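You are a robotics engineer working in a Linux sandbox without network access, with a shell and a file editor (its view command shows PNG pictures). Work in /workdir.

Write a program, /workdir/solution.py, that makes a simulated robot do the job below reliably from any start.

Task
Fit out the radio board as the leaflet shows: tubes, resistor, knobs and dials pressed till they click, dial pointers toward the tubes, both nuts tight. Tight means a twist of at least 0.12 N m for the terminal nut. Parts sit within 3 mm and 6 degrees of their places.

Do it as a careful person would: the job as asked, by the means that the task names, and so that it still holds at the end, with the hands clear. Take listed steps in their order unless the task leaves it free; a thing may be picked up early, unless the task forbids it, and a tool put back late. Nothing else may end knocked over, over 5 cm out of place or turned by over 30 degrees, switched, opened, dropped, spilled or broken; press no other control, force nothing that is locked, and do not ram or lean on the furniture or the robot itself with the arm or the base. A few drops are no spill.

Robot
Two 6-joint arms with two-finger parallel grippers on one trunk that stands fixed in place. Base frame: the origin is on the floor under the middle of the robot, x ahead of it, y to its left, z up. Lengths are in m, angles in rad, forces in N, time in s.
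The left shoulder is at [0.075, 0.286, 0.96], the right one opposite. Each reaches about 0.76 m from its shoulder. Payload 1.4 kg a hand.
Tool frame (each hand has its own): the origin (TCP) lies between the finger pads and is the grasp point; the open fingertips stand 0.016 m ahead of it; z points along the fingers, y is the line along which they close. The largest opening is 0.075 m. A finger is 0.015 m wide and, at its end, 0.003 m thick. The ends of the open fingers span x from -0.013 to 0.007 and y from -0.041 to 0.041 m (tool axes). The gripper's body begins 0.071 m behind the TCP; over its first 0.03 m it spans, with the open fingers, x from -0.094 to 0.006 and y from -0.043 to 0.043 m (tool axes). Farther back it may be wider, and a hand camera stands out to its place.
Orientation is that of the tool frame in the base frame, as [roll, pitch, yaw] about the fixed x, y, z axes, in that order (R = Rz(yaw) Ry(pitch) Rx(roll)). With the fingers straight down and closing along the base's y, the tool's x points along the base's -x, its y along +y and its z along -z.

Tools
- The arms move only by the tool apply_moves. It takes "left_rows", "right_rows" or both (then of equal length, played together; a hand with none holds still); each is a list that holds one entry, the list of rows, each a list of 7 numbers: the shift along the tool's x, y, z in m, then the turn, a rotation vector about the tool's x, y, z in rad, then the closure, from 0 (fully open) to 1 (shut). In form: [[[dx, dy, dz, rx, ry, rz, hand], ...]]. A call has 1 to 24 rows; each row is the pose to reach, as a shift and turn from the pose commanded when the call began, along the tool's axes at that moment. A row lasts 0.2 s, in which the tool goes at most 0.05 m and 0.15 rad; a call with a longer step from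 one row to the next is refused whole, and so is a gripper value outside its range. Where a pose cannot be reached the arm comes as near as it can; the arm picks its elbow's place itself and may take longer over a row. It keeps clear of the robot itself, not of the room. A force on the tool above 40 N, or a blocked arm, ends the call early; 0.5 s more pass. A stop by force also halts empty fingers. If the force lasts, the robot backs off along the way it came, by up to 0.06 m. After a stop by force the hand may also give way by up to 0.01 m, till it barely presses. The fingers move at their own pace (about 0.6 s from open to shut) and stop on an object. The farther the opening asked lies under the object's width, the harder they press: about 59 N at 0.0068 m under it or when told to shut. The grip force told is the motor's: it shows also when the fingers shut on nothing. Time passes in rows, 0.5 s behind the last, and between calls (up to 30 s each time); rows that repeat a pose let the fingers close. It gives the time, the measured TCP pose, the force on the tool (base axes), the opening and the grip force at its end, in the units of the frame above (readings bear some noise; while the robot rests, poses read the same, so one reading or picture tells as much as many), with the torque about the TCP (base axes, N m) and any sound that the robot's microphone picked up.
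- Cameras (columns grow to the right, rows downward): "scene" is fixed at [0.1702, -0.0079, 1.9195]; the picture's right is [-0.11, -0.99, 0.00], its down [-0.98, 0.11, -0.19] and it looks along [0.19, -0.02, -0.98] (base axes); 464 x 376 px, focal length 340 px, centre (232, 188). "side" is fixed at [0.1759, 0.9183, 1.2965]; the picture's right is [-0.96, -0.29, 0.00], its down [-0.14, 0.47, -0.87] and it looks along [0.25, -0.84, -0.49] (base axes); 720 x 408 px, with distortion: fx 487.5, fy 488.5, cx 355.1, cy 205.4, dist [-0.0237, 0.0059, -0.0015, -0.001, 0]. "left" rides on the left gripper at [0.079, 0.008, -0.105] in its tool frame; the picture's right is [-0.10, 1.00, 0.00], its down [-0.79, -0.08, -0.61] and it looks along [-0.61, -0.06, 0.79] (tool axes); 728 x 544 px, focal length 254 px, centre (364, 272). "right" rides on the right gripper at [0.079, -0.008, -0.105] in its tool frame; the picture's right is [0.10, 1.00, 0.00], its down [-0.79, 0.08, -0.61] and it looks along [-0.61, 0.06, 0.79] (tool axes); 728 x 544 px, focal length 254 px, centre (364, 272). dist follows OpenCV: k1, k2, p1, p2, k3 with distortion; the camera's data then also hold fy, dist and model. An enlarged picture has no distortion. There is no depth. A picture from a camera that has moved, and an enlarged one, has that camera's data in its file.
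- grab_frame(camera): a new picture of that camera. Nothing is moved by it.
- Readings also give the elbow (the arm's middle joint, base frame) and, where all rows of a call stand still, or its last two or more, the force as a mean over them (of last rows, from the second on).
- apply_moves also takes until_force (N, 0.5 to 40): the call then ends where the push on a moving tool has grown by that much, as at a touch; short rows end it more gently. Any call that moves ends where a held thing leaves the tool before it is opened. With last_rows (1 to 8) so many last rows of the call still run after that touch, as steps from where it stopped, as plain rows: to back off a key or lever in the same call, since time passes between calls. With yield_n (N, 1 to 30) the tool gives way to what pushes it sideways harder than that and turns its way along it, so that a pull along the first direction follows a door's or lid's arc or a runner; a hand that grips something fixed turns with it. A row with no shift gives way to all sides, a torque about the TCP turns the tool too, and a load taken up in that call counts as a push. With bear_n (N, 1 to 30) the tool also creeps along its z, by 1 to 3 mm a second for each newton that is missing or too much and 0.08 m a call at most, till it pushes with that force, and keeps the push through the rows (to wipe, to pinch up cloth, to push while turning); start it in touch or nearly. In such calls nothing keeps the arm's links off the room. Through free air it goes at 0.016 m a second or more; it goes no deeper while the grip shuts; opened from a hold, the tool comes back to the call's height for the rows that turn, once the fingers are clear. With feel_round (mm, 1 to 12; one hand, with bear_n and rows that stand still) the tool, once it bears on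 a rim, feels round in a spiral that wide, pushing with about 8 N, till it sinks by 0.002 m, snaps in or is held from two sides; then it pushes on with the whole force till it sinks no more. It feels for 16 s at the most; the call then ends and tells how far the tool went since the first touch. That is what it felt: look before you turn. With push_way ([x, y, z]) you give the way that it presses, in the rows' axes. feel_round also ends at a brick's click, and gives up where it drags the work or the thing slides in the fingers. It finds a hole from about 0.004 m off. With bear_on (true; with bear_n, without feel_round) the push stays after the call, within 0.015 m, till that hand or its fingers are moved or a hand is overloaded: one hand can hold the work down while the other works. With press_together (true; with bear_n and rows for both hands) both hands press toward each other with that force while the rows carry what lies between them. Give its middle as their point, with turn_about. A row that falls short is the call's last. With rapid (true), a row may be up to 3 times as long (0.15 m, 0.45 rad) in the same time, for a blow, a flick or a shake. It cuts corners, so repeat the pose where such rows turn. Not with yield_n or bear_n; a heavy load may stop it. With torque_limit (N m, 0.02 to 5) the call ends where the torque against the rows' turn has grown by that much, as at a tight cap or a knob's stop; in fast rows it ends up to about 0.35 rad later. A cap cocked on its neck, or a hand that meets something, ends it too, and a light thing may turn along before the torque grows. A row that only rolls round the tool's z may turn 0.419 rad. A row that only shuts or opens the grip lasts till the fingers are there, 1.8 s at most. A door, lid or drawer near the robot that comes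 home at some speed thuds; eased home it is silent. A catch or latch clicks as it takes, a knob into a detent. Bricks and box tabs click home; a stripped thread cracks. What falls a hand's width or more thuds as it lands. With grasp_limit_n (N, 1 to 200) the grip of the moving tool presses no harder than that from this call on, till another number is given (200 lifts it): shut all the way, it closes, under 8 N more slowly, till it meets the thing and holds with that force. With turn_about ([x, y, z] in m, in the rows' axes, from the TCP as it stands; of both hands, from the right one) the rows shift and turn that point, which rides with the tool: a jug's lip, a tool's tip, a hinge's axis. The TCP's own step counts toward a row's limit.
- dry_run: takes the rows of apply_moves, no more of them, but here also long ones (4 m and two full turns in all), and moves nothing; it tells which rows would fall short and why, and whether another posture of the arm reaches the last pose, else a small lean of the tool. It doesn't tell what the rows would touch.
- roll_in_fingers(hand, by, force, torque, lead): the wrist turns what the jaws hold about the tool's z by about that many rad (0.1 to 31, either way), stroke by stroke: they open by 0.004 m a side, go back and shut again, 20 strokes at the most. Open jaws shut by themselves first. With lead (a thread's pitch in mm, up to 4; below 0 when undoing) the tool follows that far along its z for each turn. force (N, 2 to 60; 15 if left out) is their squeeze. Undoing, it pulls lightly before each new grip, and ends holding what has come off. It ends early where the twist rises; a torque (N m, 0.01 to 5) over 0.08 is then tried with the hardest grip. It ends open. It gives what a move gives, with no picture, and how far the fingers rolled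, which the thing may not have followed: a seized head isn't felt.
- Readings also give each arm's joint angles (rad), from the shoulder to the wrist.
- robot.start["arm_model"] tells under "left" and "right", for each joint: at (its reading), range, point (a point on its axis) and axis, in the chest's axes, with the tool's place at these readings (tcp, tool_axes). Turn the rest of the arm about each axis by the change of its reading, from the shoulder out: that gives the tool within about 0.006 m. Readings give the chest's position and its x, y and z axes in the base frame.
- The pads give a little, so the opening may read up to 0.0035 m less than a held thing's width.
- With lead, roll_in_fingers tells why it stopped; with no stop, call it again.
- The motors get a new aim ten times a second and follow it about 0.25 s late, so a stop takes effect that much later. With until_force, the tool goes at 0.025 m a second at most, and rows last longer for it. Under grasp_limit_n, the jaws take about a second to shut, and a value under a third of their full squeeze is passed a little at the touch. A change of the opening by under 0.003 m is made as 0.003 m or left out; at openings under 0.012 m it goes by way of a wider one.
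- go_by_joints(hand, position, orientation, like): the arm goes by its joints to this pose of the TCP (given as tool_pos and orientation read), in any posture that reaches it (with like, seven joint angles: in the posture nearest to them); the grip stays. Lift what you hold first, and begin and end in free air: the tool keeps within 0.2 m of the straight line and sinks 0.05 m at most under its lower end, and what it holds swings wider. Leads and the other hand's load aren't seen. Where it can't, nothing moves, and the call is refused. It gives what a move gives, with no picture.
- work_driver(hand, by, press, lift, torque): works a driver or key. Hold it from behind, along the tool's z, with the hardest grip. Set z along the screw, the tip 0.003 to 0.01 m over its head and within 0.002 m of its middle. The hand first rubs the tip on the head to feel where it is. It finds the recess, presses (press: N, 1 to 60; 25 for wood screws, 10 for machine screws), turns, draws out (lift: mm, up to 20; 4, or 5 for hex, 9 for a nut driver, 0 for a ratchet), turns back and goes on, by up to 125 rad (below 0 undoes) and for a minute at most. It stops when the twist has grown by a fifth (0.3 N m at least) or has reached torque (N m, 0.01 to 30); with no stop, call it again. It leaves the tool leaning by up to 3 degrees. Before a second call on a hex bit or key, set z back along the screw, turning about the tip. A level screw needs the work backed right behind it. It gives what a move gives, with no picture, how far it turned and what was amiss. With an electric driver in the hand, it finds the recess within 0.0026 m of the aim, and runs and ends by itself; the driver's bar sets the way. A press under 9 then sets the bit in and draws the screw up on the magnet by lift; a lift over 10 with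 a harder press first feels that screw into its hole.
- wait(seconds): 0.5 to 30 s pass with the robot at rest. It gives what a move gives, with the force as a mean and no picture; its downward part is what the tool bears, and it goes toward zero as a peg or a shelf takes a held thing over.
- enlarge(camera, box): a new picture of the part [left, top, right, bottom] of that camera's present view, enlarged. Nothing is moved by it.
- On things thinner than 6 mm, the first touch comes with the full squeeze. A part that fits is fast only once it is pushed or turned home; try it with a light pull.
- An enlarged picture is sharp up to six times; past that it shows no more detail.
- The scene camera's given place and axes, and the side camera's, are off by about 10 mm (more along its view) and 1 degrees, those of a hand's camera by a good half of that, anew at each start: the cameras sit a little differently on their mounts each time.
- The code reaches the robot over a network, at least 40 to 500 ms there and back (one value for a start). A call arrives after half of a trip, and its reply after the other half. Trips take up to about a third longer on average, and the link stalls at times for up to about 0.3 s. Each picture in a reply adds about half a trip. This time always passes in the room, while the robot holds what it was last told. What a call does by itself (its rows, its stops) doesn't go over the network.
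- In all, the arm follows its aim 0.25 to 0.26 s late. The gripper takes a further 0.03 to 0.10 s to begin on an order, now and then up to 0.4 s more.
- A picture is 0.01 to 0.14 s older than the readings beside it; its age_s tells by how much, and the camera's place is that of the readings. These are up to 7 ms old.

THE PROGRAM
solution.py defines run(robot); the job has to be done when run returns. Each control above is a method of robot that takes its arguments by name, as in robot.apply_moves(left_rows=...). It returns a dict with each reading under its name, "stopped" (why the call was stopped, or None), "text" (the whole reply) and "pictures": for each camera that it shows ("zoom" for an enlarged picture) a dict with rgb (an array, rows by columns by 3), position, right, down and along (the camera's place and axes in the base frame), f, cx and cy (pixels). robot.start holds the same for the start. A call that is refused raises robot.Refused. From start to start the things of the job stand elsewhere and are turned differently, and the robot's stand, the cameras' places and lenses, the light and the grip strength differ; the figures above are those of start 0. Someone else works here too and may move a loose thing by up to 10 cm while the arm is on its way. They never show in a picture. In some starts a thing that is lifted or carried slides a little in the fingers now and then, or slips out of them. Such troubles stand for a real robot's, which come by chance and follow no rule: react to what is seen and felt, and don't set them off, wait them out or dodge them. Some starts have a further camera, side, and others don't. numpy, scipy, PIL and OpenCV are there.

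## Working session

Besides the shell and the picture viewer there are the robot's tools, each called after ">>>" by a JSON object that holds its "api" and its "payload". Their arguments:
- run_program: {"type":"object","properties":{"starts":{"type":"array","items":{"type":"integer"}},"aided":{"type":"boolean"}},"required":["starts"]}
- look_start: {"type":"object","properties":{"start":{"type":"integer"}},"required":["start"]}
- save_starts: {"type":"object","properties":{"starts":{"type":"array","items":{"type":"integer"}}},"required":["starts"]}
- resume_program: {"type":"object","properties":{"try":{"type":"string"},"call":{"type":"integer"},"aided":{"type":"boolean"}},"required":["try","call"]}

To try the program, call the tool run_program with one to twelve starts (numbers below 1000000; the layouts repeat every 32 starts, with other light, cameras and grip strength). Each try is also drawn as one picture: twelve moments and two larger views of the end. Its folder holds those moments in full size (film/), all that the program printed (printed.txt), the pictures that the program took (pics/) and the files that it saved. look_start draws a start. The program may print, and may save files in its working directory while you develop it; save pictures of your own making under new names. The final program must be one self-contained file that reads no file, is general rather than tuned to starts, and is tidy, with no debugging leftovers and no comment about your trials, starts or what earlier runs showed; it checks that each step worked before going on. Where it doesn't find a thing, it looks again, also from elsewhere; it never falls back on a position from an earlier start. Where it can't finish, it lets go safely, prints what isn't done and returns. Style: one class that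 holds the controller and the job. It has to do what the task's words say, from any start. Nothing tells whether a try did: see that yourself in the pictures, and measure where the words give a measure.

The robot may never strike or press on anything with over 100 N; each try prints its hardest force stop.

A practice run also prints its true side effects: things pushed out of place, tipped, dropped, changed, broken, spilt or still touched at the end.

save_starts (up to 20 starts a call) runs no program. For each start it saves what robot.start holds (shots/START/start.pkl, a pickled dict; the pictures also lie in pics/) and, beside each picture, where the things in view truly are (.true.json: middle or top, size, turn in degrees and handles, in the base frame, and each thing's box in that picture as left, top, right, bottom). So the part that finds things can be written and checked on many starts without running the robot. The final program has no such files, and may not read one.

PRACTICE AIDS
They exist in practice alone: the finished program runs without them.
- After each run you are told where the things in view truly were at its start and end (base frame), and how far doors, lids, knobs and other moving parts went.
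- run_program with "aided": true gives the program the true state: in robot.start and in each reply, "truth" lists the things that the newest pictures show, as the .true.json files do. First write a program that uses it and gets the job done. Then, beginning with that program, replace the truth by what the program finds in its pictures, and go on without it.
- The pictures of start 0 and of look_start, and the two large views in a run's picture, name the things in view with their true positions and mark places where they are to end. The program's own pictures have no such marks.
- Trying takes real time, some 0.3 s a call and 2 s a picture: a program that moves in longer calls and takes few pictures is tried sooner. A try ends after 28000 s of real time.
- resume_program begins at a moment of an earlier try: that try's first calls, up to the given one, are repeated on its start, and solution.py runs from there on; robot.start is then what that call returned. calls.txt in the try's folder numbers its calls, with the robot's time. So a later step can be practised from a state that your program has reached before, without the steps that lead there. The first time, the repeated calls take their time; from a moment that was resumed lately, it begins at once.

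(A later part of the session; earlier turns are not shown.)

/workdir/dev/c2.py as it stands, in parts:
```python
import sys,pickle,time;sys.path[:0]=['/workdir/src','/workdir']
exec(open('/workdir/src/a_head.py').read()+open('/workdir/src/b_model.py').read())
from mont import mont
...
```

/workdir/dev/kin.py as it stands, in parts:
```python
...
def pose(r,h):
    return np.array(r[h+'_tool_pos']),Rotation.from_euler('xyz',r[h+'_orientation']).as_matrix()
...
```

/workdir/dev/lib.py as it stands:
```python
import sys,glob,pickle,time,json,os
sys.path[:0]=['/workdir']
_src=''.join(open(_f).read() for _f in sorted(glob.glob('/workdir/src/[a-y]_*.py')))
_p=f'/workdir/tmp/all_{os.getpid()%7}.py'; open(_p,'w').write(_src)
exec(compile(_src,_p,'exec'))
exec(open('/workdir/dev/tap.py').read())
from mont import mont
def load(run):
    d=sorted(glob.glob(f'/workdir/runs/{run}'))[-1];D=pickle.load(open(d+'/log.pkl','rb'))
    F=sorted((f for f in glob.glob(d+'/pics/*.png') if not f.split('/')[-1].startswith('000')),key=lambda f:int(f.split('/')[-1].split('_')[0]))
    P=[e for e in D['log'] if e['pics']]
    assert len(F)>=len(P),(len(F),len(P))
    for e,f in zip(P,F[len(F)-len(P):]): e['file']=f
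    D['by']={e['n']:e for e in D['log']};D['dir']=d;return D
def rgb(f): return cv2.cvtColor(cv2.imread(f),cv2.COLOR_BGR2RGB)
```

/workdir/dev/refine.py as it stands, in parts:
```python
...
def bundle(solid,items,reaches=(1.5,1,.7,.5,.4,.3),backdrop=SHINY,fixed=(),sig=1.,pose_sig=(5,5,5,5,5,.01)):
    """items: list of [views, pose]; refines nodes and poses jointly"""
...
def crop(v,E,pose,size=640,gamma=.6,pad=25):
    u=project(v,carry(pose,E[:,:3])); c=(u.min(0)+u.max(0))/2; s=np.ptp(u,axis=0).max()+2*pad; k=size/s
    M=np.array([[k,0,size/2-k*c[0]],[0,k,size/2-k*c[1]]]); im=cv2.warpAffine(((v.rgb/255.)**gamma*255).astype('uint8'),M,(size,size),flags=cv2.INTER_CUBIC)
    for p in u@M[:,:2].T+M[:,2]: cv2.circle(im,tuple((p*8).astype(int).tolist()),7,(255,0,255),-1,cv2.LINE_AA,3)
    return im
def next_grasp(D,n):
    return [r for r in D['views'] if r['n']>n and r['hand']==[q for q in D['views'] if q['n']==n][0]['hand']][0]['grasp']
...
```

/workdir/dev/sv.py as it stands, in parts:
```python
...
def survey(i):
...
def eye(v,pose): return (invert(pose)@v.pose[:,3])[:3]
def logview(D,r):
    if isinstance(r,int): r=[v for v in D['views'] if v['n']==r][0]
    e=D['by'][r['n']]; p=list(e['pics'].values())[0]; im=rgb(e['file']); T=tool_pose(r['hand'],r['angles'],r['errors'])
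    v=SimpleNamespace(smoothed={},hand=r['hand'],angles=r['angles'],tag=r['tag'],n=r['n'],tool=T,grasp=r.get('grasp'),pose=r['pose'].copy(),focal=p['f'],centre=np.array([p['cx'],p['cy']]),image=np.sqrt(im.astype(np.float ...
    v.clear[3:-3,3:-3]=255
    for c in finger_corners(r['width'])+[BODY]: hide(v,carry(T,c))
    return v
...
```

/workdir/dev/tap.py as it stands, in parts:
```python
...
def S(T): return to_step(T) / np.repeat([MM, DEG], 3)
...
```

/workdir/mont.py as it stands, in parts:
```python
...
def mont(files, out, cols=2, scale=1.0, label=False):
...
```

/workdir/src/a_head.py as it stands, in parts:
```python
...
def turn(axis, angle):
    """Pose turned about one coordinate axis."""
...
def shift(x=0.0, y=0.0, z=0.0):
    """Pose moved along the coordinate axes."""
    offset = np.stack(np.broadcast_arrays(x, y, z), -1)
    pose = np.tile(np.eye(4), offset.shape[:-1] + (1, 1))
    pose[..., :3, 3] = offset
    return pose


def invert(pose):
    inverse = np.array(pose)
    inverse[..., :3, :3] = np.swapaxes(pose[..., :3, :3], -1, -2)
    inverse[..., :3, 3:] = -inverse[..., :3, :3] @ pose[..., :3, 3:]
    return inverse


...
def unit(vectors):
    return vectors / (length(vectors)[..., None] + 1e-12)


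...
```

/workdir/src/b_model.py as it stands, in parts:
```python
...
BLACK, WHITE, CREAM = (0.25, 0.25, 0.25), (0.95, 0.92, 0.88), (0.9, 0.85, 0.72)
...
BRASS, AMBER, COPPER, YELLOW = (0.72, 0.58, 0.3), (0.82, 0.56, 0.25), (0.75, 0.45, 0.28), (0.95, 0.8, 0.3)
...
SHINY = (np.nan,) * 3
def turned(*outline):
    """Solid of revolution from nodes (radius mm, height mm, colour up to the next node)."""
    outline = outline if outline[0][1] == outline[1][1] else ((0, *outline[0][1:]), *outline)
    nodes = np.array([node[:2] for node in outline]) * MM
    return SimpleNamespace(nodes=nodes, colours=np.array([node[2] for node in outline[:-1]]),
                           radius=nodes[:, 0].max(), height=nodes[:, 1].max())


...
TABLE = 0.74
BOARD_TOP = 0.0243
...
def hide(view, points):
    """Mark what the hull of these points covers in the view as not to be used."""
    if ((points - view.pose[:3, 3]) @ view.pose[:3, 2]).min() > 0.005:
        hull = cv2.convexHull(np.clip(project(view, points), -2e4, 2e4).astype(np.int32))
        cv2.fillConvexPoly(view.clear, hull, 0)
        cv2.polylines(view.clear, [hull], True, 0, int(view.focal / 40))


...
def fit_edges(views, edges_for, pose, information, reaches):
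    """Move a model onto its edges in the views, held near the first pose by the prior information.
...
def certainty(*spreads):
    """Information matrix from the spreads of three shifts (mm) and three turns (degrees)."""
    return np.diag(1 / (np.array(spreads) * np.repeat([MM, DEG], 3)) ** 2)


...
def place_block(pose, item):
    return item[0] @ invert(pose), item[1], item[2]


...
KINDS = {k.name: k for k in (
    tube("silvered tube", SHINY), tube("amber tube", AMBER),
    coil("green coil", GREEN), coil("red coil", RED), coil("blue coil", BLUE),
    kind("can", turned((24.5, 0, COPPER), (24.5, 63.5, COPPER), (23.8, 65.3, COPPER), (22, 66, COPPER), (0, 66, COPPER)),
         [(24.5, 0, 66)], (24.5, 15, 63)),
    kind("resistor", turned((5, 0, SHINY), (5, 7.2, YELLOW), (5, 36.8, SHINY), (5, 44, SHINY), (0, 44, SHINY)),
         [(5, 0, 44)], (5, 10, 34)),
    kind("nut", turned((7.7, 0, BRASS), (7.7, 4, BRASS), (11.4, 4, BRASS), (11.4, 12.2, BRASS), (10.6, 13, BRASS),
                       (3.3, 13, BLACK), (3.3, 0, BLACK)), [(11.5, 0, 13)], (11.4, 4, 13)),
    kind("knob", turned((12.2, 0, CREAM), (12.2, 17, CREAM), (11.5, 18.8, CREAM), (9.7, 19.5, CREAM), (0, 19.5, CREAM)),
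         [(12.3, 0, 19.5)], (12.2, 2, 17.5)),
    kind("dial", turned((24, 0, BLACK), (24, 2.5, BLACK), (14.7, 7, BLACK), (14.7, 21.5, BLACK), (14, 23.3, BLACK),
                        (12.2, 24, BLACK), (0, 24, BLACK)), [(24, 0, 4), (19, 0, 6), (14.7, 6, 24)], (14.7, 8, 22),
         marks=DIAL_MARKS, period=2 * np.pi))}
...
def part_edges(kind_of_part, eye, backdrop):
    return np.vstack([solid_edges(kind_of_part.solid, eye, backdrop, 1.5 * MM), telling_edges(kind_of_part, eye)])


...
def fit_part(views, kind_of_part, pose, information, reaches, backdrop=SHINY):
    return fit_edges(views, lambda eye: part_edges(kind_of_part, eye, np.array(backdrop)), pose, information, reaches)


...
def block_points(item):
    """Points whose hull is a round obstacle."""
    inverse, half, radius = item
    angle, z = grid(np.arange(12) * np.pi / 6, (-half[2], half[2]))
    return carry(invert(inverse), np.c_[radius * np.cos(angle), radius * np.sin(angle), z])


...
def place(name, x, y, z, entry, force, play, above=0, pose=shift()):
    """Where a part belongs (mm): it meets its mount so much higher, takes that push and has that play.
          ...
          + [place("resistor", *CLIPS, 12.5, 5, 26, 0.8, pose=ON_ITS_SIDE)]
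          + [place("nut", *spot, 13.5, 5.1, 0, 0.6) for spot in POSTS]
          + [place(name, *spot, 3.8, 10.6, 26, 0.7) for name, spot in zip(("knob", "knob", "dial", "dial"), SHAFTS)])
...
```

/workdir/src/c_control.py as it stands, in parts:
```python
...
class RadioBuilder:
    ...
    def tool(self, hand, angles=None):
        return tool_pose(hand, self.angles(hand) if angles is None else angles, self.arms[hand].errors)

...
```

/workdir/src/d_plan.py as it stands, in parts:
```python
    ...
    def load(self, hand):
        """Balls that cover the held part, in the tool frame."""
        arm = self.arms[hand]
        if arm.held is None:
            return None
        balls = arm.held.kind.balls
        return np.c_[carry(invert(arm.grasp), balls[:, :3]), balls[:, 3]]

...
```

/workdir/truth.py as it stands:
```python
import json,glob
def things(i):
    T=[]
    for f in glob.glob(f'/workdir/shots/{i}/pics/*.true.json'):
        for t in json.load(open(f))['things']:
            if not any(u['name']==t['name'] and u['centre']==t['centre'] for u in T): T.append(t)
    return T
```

>>> {"api": "resume_program", "payload": {"try": "023_start0", "call": 120}}

```text
start 0: the program ran to its end; ended at 553 s after 113 calls; force stops 0; side effects: none; picture: runs/024_start0/film.png
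truly, at the start (base frame, m): radio board middle [0.435, -0.05, 0.762], turned -90.0 degrees; green coil middle [0.608, -0.25, 0.768], turned -116.0 degrees; red coil middle [0.596, -0.031, 0.768], turned 5.0 degrees; blue coil middle [0.399, -0.43, 0.768], turned -20.0 degrees; copper shield can middle [0.334, 0.409, 0.773], turned -88.0 degrees; copper shield can middle [0.39, 0.277, 0.773], turned -152.0 degrees; silvered amplifier tube middle [0.594, 0.052, 0.758], turned -160.0 degrees; silvered amplifier tube middle [0.3, 0.214, 0.758], turned -92.0 degrees; silvered amplifier tube middle [0.46, 0.475, 0.758], turned 54.0 degrees; amber detector tube middle [0.666, 0.358, 0.758], turned 30.0 degrees; silvered amplifier tube middle [0.262, 0.037, 0.758], turned -97.0 degrees; tuning dial middle [0.605, -0.143, 0.752], turned 125.0 degrees; tuning dial middle [0.413, -0.508, 0.752], turned 104.0 degrees; rheostat knob middle [0.67, -0.329, 0.75], turned -115.0 degrees; rheostat knob middle [0.29, -0.475, 0.75], turned -32.0 degrees; terminal nut middle [0.725, -0.327, 0.746], turned -146.0 degrees
truly, at the end (base frame, m): radio board middle [0.434, -0.05, 0.762], turned -90.0 degrees; green coil middle [0.608, -0.25, 0.768], turned -116.0 degrees; red coil middle [0.596, -0.031, 0.768], turned 5.0 degrees; blue coil middle [0.399, -0.43, 0.768], turned -20.0 degrees; copper shield can middle [0.334, 0.409, 0.773], turned -88.0 degrees; copper shield can middle [0.39, 0.277, 0.773], turned -152.0 degrees; silvered amplifier tube middle [0.594, 0.052, 0.758], turned -160.0 degrees; silvered amplifier tube middle [0.3, 0.214, 0.758], turned -92.0 degrees; silvered amplifier tube middle [0.498, 0.09, 0.815], turned 73.0 degrees; amber detector tube middle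 [0.666, 0.358, 0.758], turned 30.0 degrees; silvered amplifier tube middle [0.262, 0.037, 0.758], turned -97.0 degrees; tuning dial middle [0.605, -0.143, 0.752], turned 125.0 degrees; tuning dial middle [0.413, -0.508, 0.752], turned 104.0 degrees; rheostat knob middle [0.67, -0.329, 0.75], turned -115.0 degrees; rheostat knob middle [0.29, -0.475, 0.75], turned -32.0 degrees; terminal nut middle [0.368, 0.118, 0.779], turned -73.0 degrees
6] [1.4, -1.0, 1.1] 0.022 22.9 None [0.61]
8 3.9 [6.9, -1.1, -0.8] -> [0.01, 0.01, 0.04] [2.2, -1.0, -0.2] 0.022 22.4 None [0.61]
  nut [-1.17  0.08  0.09 -0.36 -0.15 -0.  ] 0.86 0.66
   in tool [-2.86  0.14 10.86]
9 4.4 [3.2, -0.6, 0.7] -> [-0.02, 0.08, 0.07] [2.0, 0.1, 0.1] 0.022 22.7 None [0.38]
10 4.8 [1.8, -0.6, 0.5] -> [-0.01, -0.12, 0.02] [0.6, -0.9, 0.6] 0.022 23.0 None [0.38]
11 5.2 [5.8, -1.7, -0.5] -> [0.0, -0.05, -0.01] [-0.5, 0.0, 0.1] 0.022 23.0 None [0.21]
  nut [-0.97 -0.04 -1.38 -0.5  -0.41 -0.  ] -0.78 0.62
   in tool [-3.1  -0.43 10.3 ]
12 5.7 [3.2, -1.9, 0.3] -> [0.02, -0.05, 0.03] [1.4, -0.1, 1.0] 0.022 22.7 None [0.33]
13 6.1 [2.6, -0.2, 0.1] -> [-0.01, -0.1, 0.15] [-0.9, 0.2, 0.0] 0.0217 21.7 None [1.13]
14 6.6 [1.3, -0.8, -0.2] -> [-0.04, -0.03, 0.09] [1.3, -1.3, -0.5] 0.0217 22.1 None [0.9]
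  nut [-0.92  0.13 -1.86 -0.46 -0.31 -0.  ] -1.22 0.57
   in tool [-2.73  0.21 10.04]
15 7.0 [2.3, -0.4, -0.5] -> [0.01, -0.11, 0.06] [0.5, -2.2, -0.7] 0.0217 21.8 None [0.78]
16 7.4 [5.3, -1.7, 0.9] -> [-0.01, -0.08, 0.13] [1.7, -0.2, -0.1] 0.022 22.4 None [0.78]
17 7.9 [2.7, -0.8, -0.2] -> [0.01, 0.03, 0.12] [1.3, -2.4, -0.3] 0.0217 22.6 None [0.9]
@ run down 203 504.2 406
  nut [-1.25  0.34 -2.13 -0.44 -0.39 -0.  ] -1.28 0.64
checkpoint seated 205
1 [-0.15, -0.32, 0.18] [1.17] -0.1 0.0215 None
2 [0.02, -0.17, 0.24] [1.55] -0.67 0.0215 None
3 [0.02, -0.09, 0.29] [1.99] -1.25 0.0215 None
4 [0.03, -0.14, 0.31] [2.26] -1.88 0.0215 None
5 [0.04, -0.11, 0.38] [2.59] -2.56 0.0215 None
6 [0.02, -0.23, 0.39] [2.62] -3.53 0.0215 None
7 [-0.03, -0.2, 0.42] [2.71] -4.45 0.0215 None
8 [0.09, -0.01, 0.43] [3.03] -5.14 0.0217 None
9 [0.12, 0.1, 0.41] [2.82] -6.34 0.0217 None
10 [0.16, 0.08, 0.43] [2.74] -7.31 0.0217 None
11 [0.07, 0.15, 0.32] [2.7] -8.46 0.0217 None
12 [0.14, 0.13, 0.3] [2.49] -9.55 0.0217 None
13 [0.09, 0.04, 0.31] [2.29] -10.87 0.0217 None
14 [0.02, 0.0, 0.31] [2.3] -11.73 0.0217 None
15 [0.07, 0.07, 0.25] [2.09] -12.93 0.0217 None
16 [-0.02, 0.03, 0.28] [1.99] -14.02 0.0217 None
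17 [-0.02, 0.01, 0.28] [1.77] -15.34 0.0217 None
18 [-0.12, -0.22, 0.29] [1.44] -16.66 0.0217 None
19 [-0.03, 0.01, 0.21] [1.5] -17.57 0.0217 None
20 [-0.03, 0.06, 0.16] [1.79] -18.26 0.0215 None
21 [-0.02, 0.14, 0.16] [1.51] -19.53 0.0215 None
22 [-0.08, -0.09, 0.21] [1.28] -20.72 0.0215 None
23 [-0.05, 0.07, 0.17] [1.34] -21.64 0.0215 None
24 [-0.06, 0.04, 0.13] [1.4] -22.67 0.0215 None
  nut [-1.58  1.02 -2.34 -0.8  -0.34 -0.  ] -0.81 0.65
@ end 233 552.0 493
```

```bash
cd /workdir; grep -v "^  board\|^ held\|^ see\|^  miss" runs/024_start0/printed.txt | cut -c1-190 | head -32
```

```text
@ start 120 241.8 0
  nut [ 0.37  1.2   4.13  0.42 -0.46  0.  ] 4.95 0.68
  nut [-0.95  0.31  4.15 -0.3  -0.43 -0.  ] 4.78 0.68
   in tool [-1.67 -0.53  9.82]
0 0.4 [2.2, 0.1, -0.1] -> [-0.07, -0.08, 0.06] [1.1, -0.1, -0.3] 0.0217 22.2 None [0.39]
1 0.9 [-2.5, 0.1, -0.2] -> [-0.05, -0.11, 0.07] [0.9, -1.4, 0.2] 0.022 23.1 None [0.39]
2 1.3 [4.6, -2.3, 0.5] -> [0.0, 0.03, 0.05] [4.7, -3.5, -0.1] 0.022 22.8 None [0.39]
  nut [-0.94  0.01  2.86 -0.52 -0.38 -0.  ] 3.42 0.69
   in tool [-2.69 -0.22 10.69]
3 1.8 [-0.1, 0.3, 1.0] -> [-0.03, -0.06, 0.0] [0.3, -0.6, -0.2] 0.022 23.3 None [0.5]
4 2.2 [2.8, -1.4, 0.0] -> [0.0, -0.02, 0.03] [1.2, -0.9, 0.8] 0.022 22.8 None [0.5]
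5 2.6 [6.3, -3.6, -1.0] -> [0.01, 0.04, 0.07] [1.0, -2.2, 1.1] 0.022 22.8 None [0.62]
  nut [-0.88 -0.05  1.64 -0.52 -0.25 -0.  ] 2.16 0.65
   in tool [-1.98 -0.58  9.67]
6 3.1 [2.8, 0.6, -0.2] -> [0.06, 0.14, 0.05] [3.1, -1.7, -0.3] 0.022 21.6 None [0.73]
7 3.5 [-0.7, 0.2, 0.0] -> [0.06, 0.01, 0.06] [1.4, -1.0, 1.1] 0.022 22.9 None [0.61]
8 3.9 [6.9, -1.1, -0.8] -> [0.01, 0.01, 0.04] [2.2, -1.0, -0.2] 0.022 22.4 None [0.61]
  nut [-1.17  0.08  0.09 -0.36 -0.15 -0.  ] 0.86 0.66
   in tool [-2.86  0.14 10.86]
9 4.4 [3.2, -0.6, 0.7] -> [-0.02, 0.08, 0.07] [2.0, 0.1, 0.1] 0.022 22.7 None [0.38]
10 4.8 [1.8, -0.6, 0.5] -> [-0.01, -0.12, 0.02] [0.6, -0.9, 0.6] 0.022 23.0 None [0.38]
11 5.2 [5.8, -1.7, -0.5] -> [0.0, -0.05, -0.01] [-0.5, 0.0, 0.1] 0.022 23.0 None [0.21]
  nut [-0.97 -0.04 -1.38 -0.5  -0.41 -0.  ] -0.78 0.62
   in tool [-3.1  -0.43 10.3 ]
12 5.7 [3.2, -1.9, 0.3] -> [0.02, -0.05, 0.03] [1.4, -0.1, 1.0] 0.022 22.7 None [0.33]
13 6.1 [2.6, -0.2, 0.1] -> [-0.01, -0.1, 0.15] [-0.9, 0.2, 0.0] 0.0217 21.7 None [1.13]
14 6.6 [1.3, -0.8, -0.2] -> [-0.04, -0.03, 0.09] [1.3, -1.3, -0.5] 0.0217 22.1 None [0.9]
  nut [-0.92  0.13 -1.86 -0.46 -0.31 -0.  ] -1.22 0.57
   in tool [-2.73  0.21 10.04]
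15 7.0 [2.3, -0.4, -0.5] -> [0.01, -0.11, 0.06] [0.5, -2.2, -0.7] 0.0217 21.8 None [0.78]
16 7.4 [5.3, -1.7, 0.9] -> [-0.01, -0.08, 0.13] [1.7, -0.2, -0.1] 0.022 22.4 None [0.78]
17 7.9 [2.7, -0.8, -0.2] -> [0.01, 0.03, 0.12] [1.3, -2.4, -0.3] 0.0217 22.6 None [0.9]
```

```bash
cd /workdir; cat >> dev/refine.py <<'E'
def board_of(D):
    x,y,yaw=D['board'][-1]; return shift(x,y,TABLE+BOARD_TOP)@turn(Z,yaw)
def seated(run,ns,seat,K,others=()):
    D=load(run); B=board_of(D); out=[]
    for n in ns:
        v=logview(D,n)
        for k,s in [(K,seat)]+list(others):
            for it in k.blocks: hide(v,block_points(place_block(B@s,it)))
        f=fit_edges([v],board_edges,B,certainty(3,3,2,.4,.4,.5),(6,3,1.5,.8,.5)); v.clear[3:-3,3:-3]=255
        P=f.pose@seat; g=fit_part([v],K,P,certainty(3,3,3,1,1,2),(3,1.5,1,.6))
        print(run,n,'board',round(f.share,2),round(f.count),'free fit',S(invert(P)@g.pose),round(g.share,2),'eye',unit(eye(v,P)))
        out.append([[v],P])
    return out
E
cat > tmp/q.py <<'E'
exec(open('dev/refine.py').read())
ims=[]
def go(K,items,fixed,ps=(.1,.1,1,.2,.2,.01)):
    s,P=bundle(K.solid,items,fixed=fixed,pose_sig=ps,sig=.5); print('dz',[round(S(invert(i[1])@p)[2],2) for i,p in zip(items,P)])
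    K=copy.copy(K); K.solid=s
    for j in (0,-1): v=items[j][0][0]; ims.append(crop(v,part_edges(K,eye(v,P[j]),np.array(SHINY)),P[j],460,pad=15))
K=KINDS['nut']; D=load('024_start0'); N=[r['n'] for r in D['views']]
go(K,seated('024_start0',N[-3:],shift(-.168,-.066,.0075),K)+seated('021_start0',[284],shift(-.168,-.066,.0135),K)+seated('022_start0',[r['n'] for r in load('022_start0')['views']][-2:-1],shift(-.168,-.066,.0087),K),[(1,1),(0,1)])
K=KINDS['knob']; go(K,seated('020_start0',[156,158],shift(.113,-.07,.005),K),[(1,1),(0,1)])
K=KINDS['can']; D=load('021_start0'); N=[r['n'] for r in D['views']]; print(N)
it=[]
for n in N[4:8]:
    v=logview(D,n); v.clear[3:-3,3:-3]=255; it.append([[v],v.tool@invert(next_grasp(D,n))])
go(K,it,[(1,1),(1,0)],(3,3,3,1,1,.01))
K=KINDS['resistor']; it=[]
for n in N[12:16]:
    v=logview(D,n); v.clear[3:-3,3:-3]=255; it.append([[v],v.tool@invert(next_grasp(D,n))])
go(K,it,[(1,1),(4,1)],(3,3,3,1,1,.01))
mont(ims,'tmp/m.png',4,.85)
E
python tmp/q.py
```

```text
024_start0 192 board 0.62 87 free fit [-1.28  0.26 -2.28 -0.18 -0.09 -0.  ] 0.57 eye [ 0.54 -0.21  0.81]
024_start0 205 board 0.63 89 free fit [-1.28  0.38 -2.18 -0.17 -0.26  0.  ] 0.64 eye [ 0.54 -0.21  0.81]
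024_start0 233 board 0.64 136 free fit [-1.59  1.04 -2.52 -0.28 -0.15 -0.  ] 0.65 eye [ 0.36 -0.36  0.86]
021_start0 284 board 0.6 51 free fit [-0.29  0.02 -0.28 -0.46 -0.34 -0.  ] 0.7 eye [ 0.88 -0.34  0.32]
022_start0 417 board 0.53 268 free fit [-0.53 -1.21 -0.02 -0.66  0.18  0.  ] 0.74 eye [-0.36 -0.88  0.31]
[[ 0.    0.    0.    0.    0.    0.  ]
 [ 7.7   0.    7.84 -0.    0.12  0.  ]
 [ 7.7   4.    7.71  4.    0.31  0.5 ]
 [11.4   4.   11.28  4.53  0.08  0.12]
 [11.4  12.2  11.51 11.89  0.08  0.21]
 [10.6  13.   10.55 12.99  0.25  0.14]
 [ 3.3  13.    3.24 13.05  0.07  0.11]
 [ 3.3   0.    3.3  -0.    0.5   0.5 ]] inl 0.6090742323547246
dz [np.float64(-0.82), np.float64(-0.75), np.float64(0.11), np.float64(-0.24), np.float64(-0.37)]
020_start0 156 board 0.81 149 free fit [ 0.77 -0.22 -0.24 -0.07 -0.17  0.  ] 0.8 eye [ 0.8  -0.2   0.57]
020_start0 158 board 0.82 149 free fit [ 0.69  0.02 -0.42 -0.06 -0.26  0.  ] 0.82 eye [ 0.8  -0.2   0.57]
[[ 0.    0.    0.    0.    0.    0.  ]
 [12.2   0.   12.49  0.    0.08  0.  ]
 [12.2  17.   12.39 16.99  0.1   0.33]
 [11.5  18.8  11.34 18.74  0.27  0.2 ]
 [ 9.7  19.5   9.7  19.5   0.5   0.5 ]
 [ 0.   19.5   0.   19.5   0.    0.5 ]] inl 0.8059858866878304
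dz [np.float64(-0.48), np.float64(-0.61)]
[203, 205, 207, 209, 212, 215, 217, 220, 223, 226, 233, 235, 237, 240, 244, 246, 248, 251, 254, 256, 258, 264, 266, 268, 270, 274, 279, 281, 284]
[[ 0.    0.    0.    0.    0.    0.5 ]
 [24.5   0.   24.5  -0.    0.    0.  ]
 [24.5  63.5  23.93 63.51  0.11  0.45]
 [23.8  65.3  23.63 65.25  0.16  0.27]
 [22.   66.   22.16 66.75  0.25  0.25]
 [ 0.   66.    0.   66.    0.    0.5 ]] inl 0.5209133697097669
dz [np.float64(0.63), np.float64(1.76), np.float64(1.87), np.float64(0.57)]
[[ 0.    0.    0.    0.    0.    0.5 ]
 [ 5.    0.    5.08 -0.    0.1   0.  ]
 [ 5.    7.2   4.97  7.18  0.07  0.13]
 [ 5.   36.8   3.88 37.09  0.06  0.19]
 [ 5.   44.    4.72 44.    0.12  0.  ]
 [ 0.   44.   -0.   44.    0.    0.5 ]] inl 0.5704150774263217
dz [np.float64(-1.2), np.float64(-0.22), np.float64(0.36), np.float64(-0.09)]
```

View /workdir/tmp/m.png

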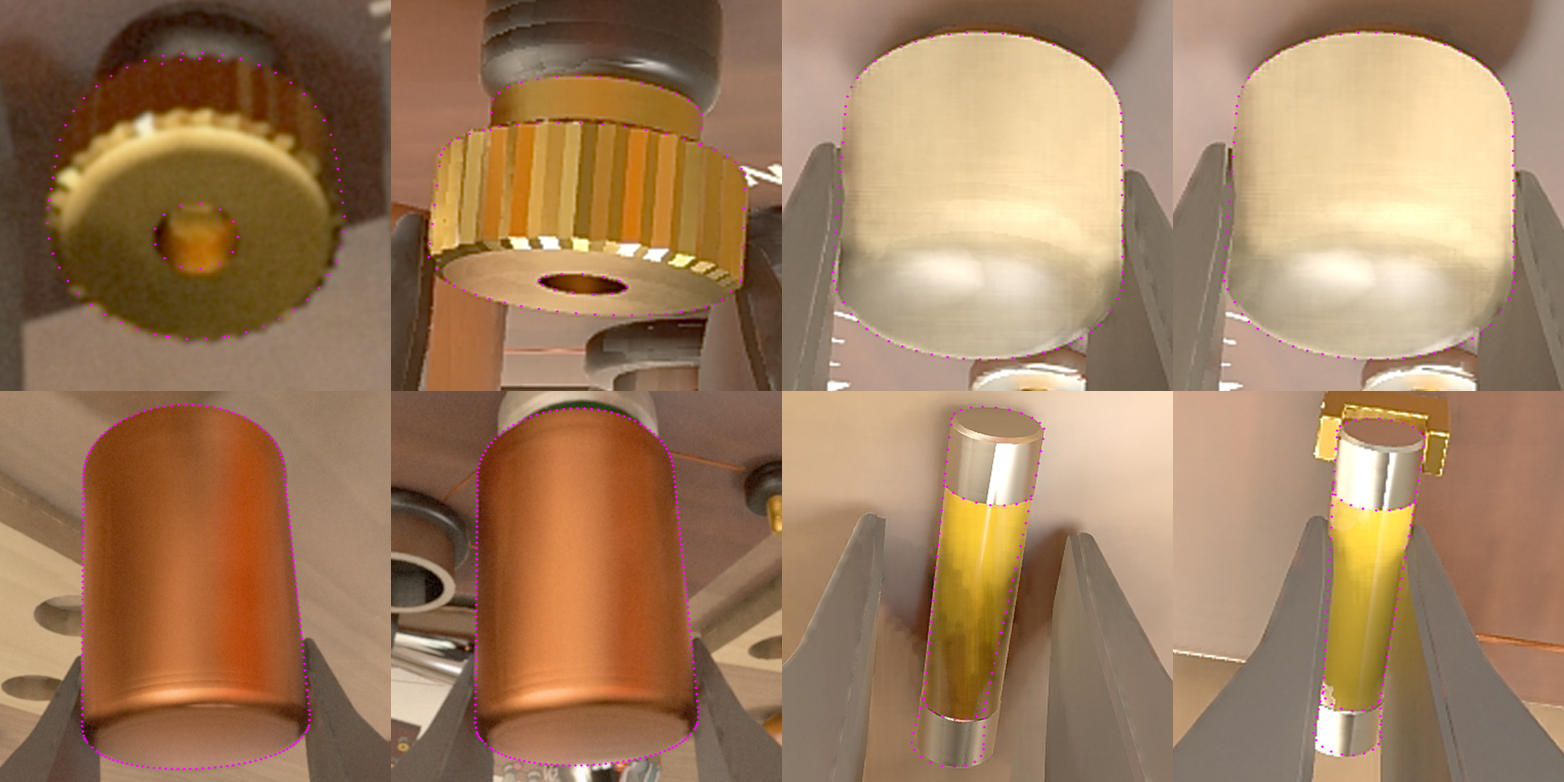

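```bash
cd /workdir; python - <<'E'
s=open('src/b_model.py').read()
s=s.replace("turned((7.7, 0, BRASS), (7.7, 4, BRASS), (11.4, 4, BRASS), (11.4, 12.2, BRASS)","turned((7.8, 0, BRASS), (7.8, 4.5, BRASS), (11.3, 4.5, BRASS), (11.3, 12, BRASS)").replace("(11.4, 4, 13))","(11.4, 4.5, 13))")
s=s.replace("(12.2, 0, CREAM), (12.2, 17, CREAM), (11.5, 18.8, CREAM)","(12.45, 0, CREAM), (12.4, 17, CREAM), (11.4, 18.8, CREAM)").replace("[(12.3, 0, 19.5)], (12.2, 2, 17.5)","[(12.5, 0, 19.5)], (12.5, 2, 17.5)")
s=s.replace("(24.5, 63.5, COPPER), (23.8, 65.3, COPPER)","(24.3, 63.5, COPPER), (23.7, 65.3, COPPER)")
s=s.replace("(14.7, 8, 22)","(15, 8, 22)").replace('place("nut", *spot, 13.5, 5.1, 0, 0.6)','place("nut", *spot, 13.2, 5.4, 0, 0.6)')
open('src/b_model.py','w').write(s)
E
cat > tmp/q.py <<'E'
exec(open('dev/sv.py').read())
D,V,B=survey(4); print([(v.hand[0],v.tag,round(v.focal)) for v in V])
W=[v for v in V if v.tag=='survey']
mont([v.rgb for v in W[:12]],'tmp/m.png',3,.7)
print(D['log'][0].keys()); print(os.listdir(D['dir']+'/pics')[:8])
E
python tmp/q.py
```

```text
[('l', 'first', 326), ('l', 'cal', 443), ('l', 'cal', 369), ('l', 'cal', 399), ('l', 'cal', 420), ('l', 'cal', 488), ('l', 'cal', 384), ('l', 'survey', 364), ('l', 'survey', 364), ('l', 'survey', 364), ('l', 'survey', 364), ('l', 'survey', 364), ('l', 'survey', 364), ('l', 'survey', 364), ('r', 'first', 326), ('r', 'cal', 449), ('r', 'cal', 460), ('r', 'cal', 415), ('r', 'cal', 348), ('r', 'cal', 417), ('r', 'cal', 382), ('r', 'survey', 364), ('r', 'survey', 364), ('r', 'survey', 364), ('r', 'survey', 364), ('r', 'survey', 364), ('r', 'survey', 364), ('r', 'survey', 364)]
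dict_keys(['n', 'name', 'kw', 'reply', 'pics'])
['007_zoom.json', '012_zoom.json', '057_zoom.png', '052_zoom.json', '022_zoom.json', '000_scene.png', '041_zoom.json', '076_zoom.json']
```

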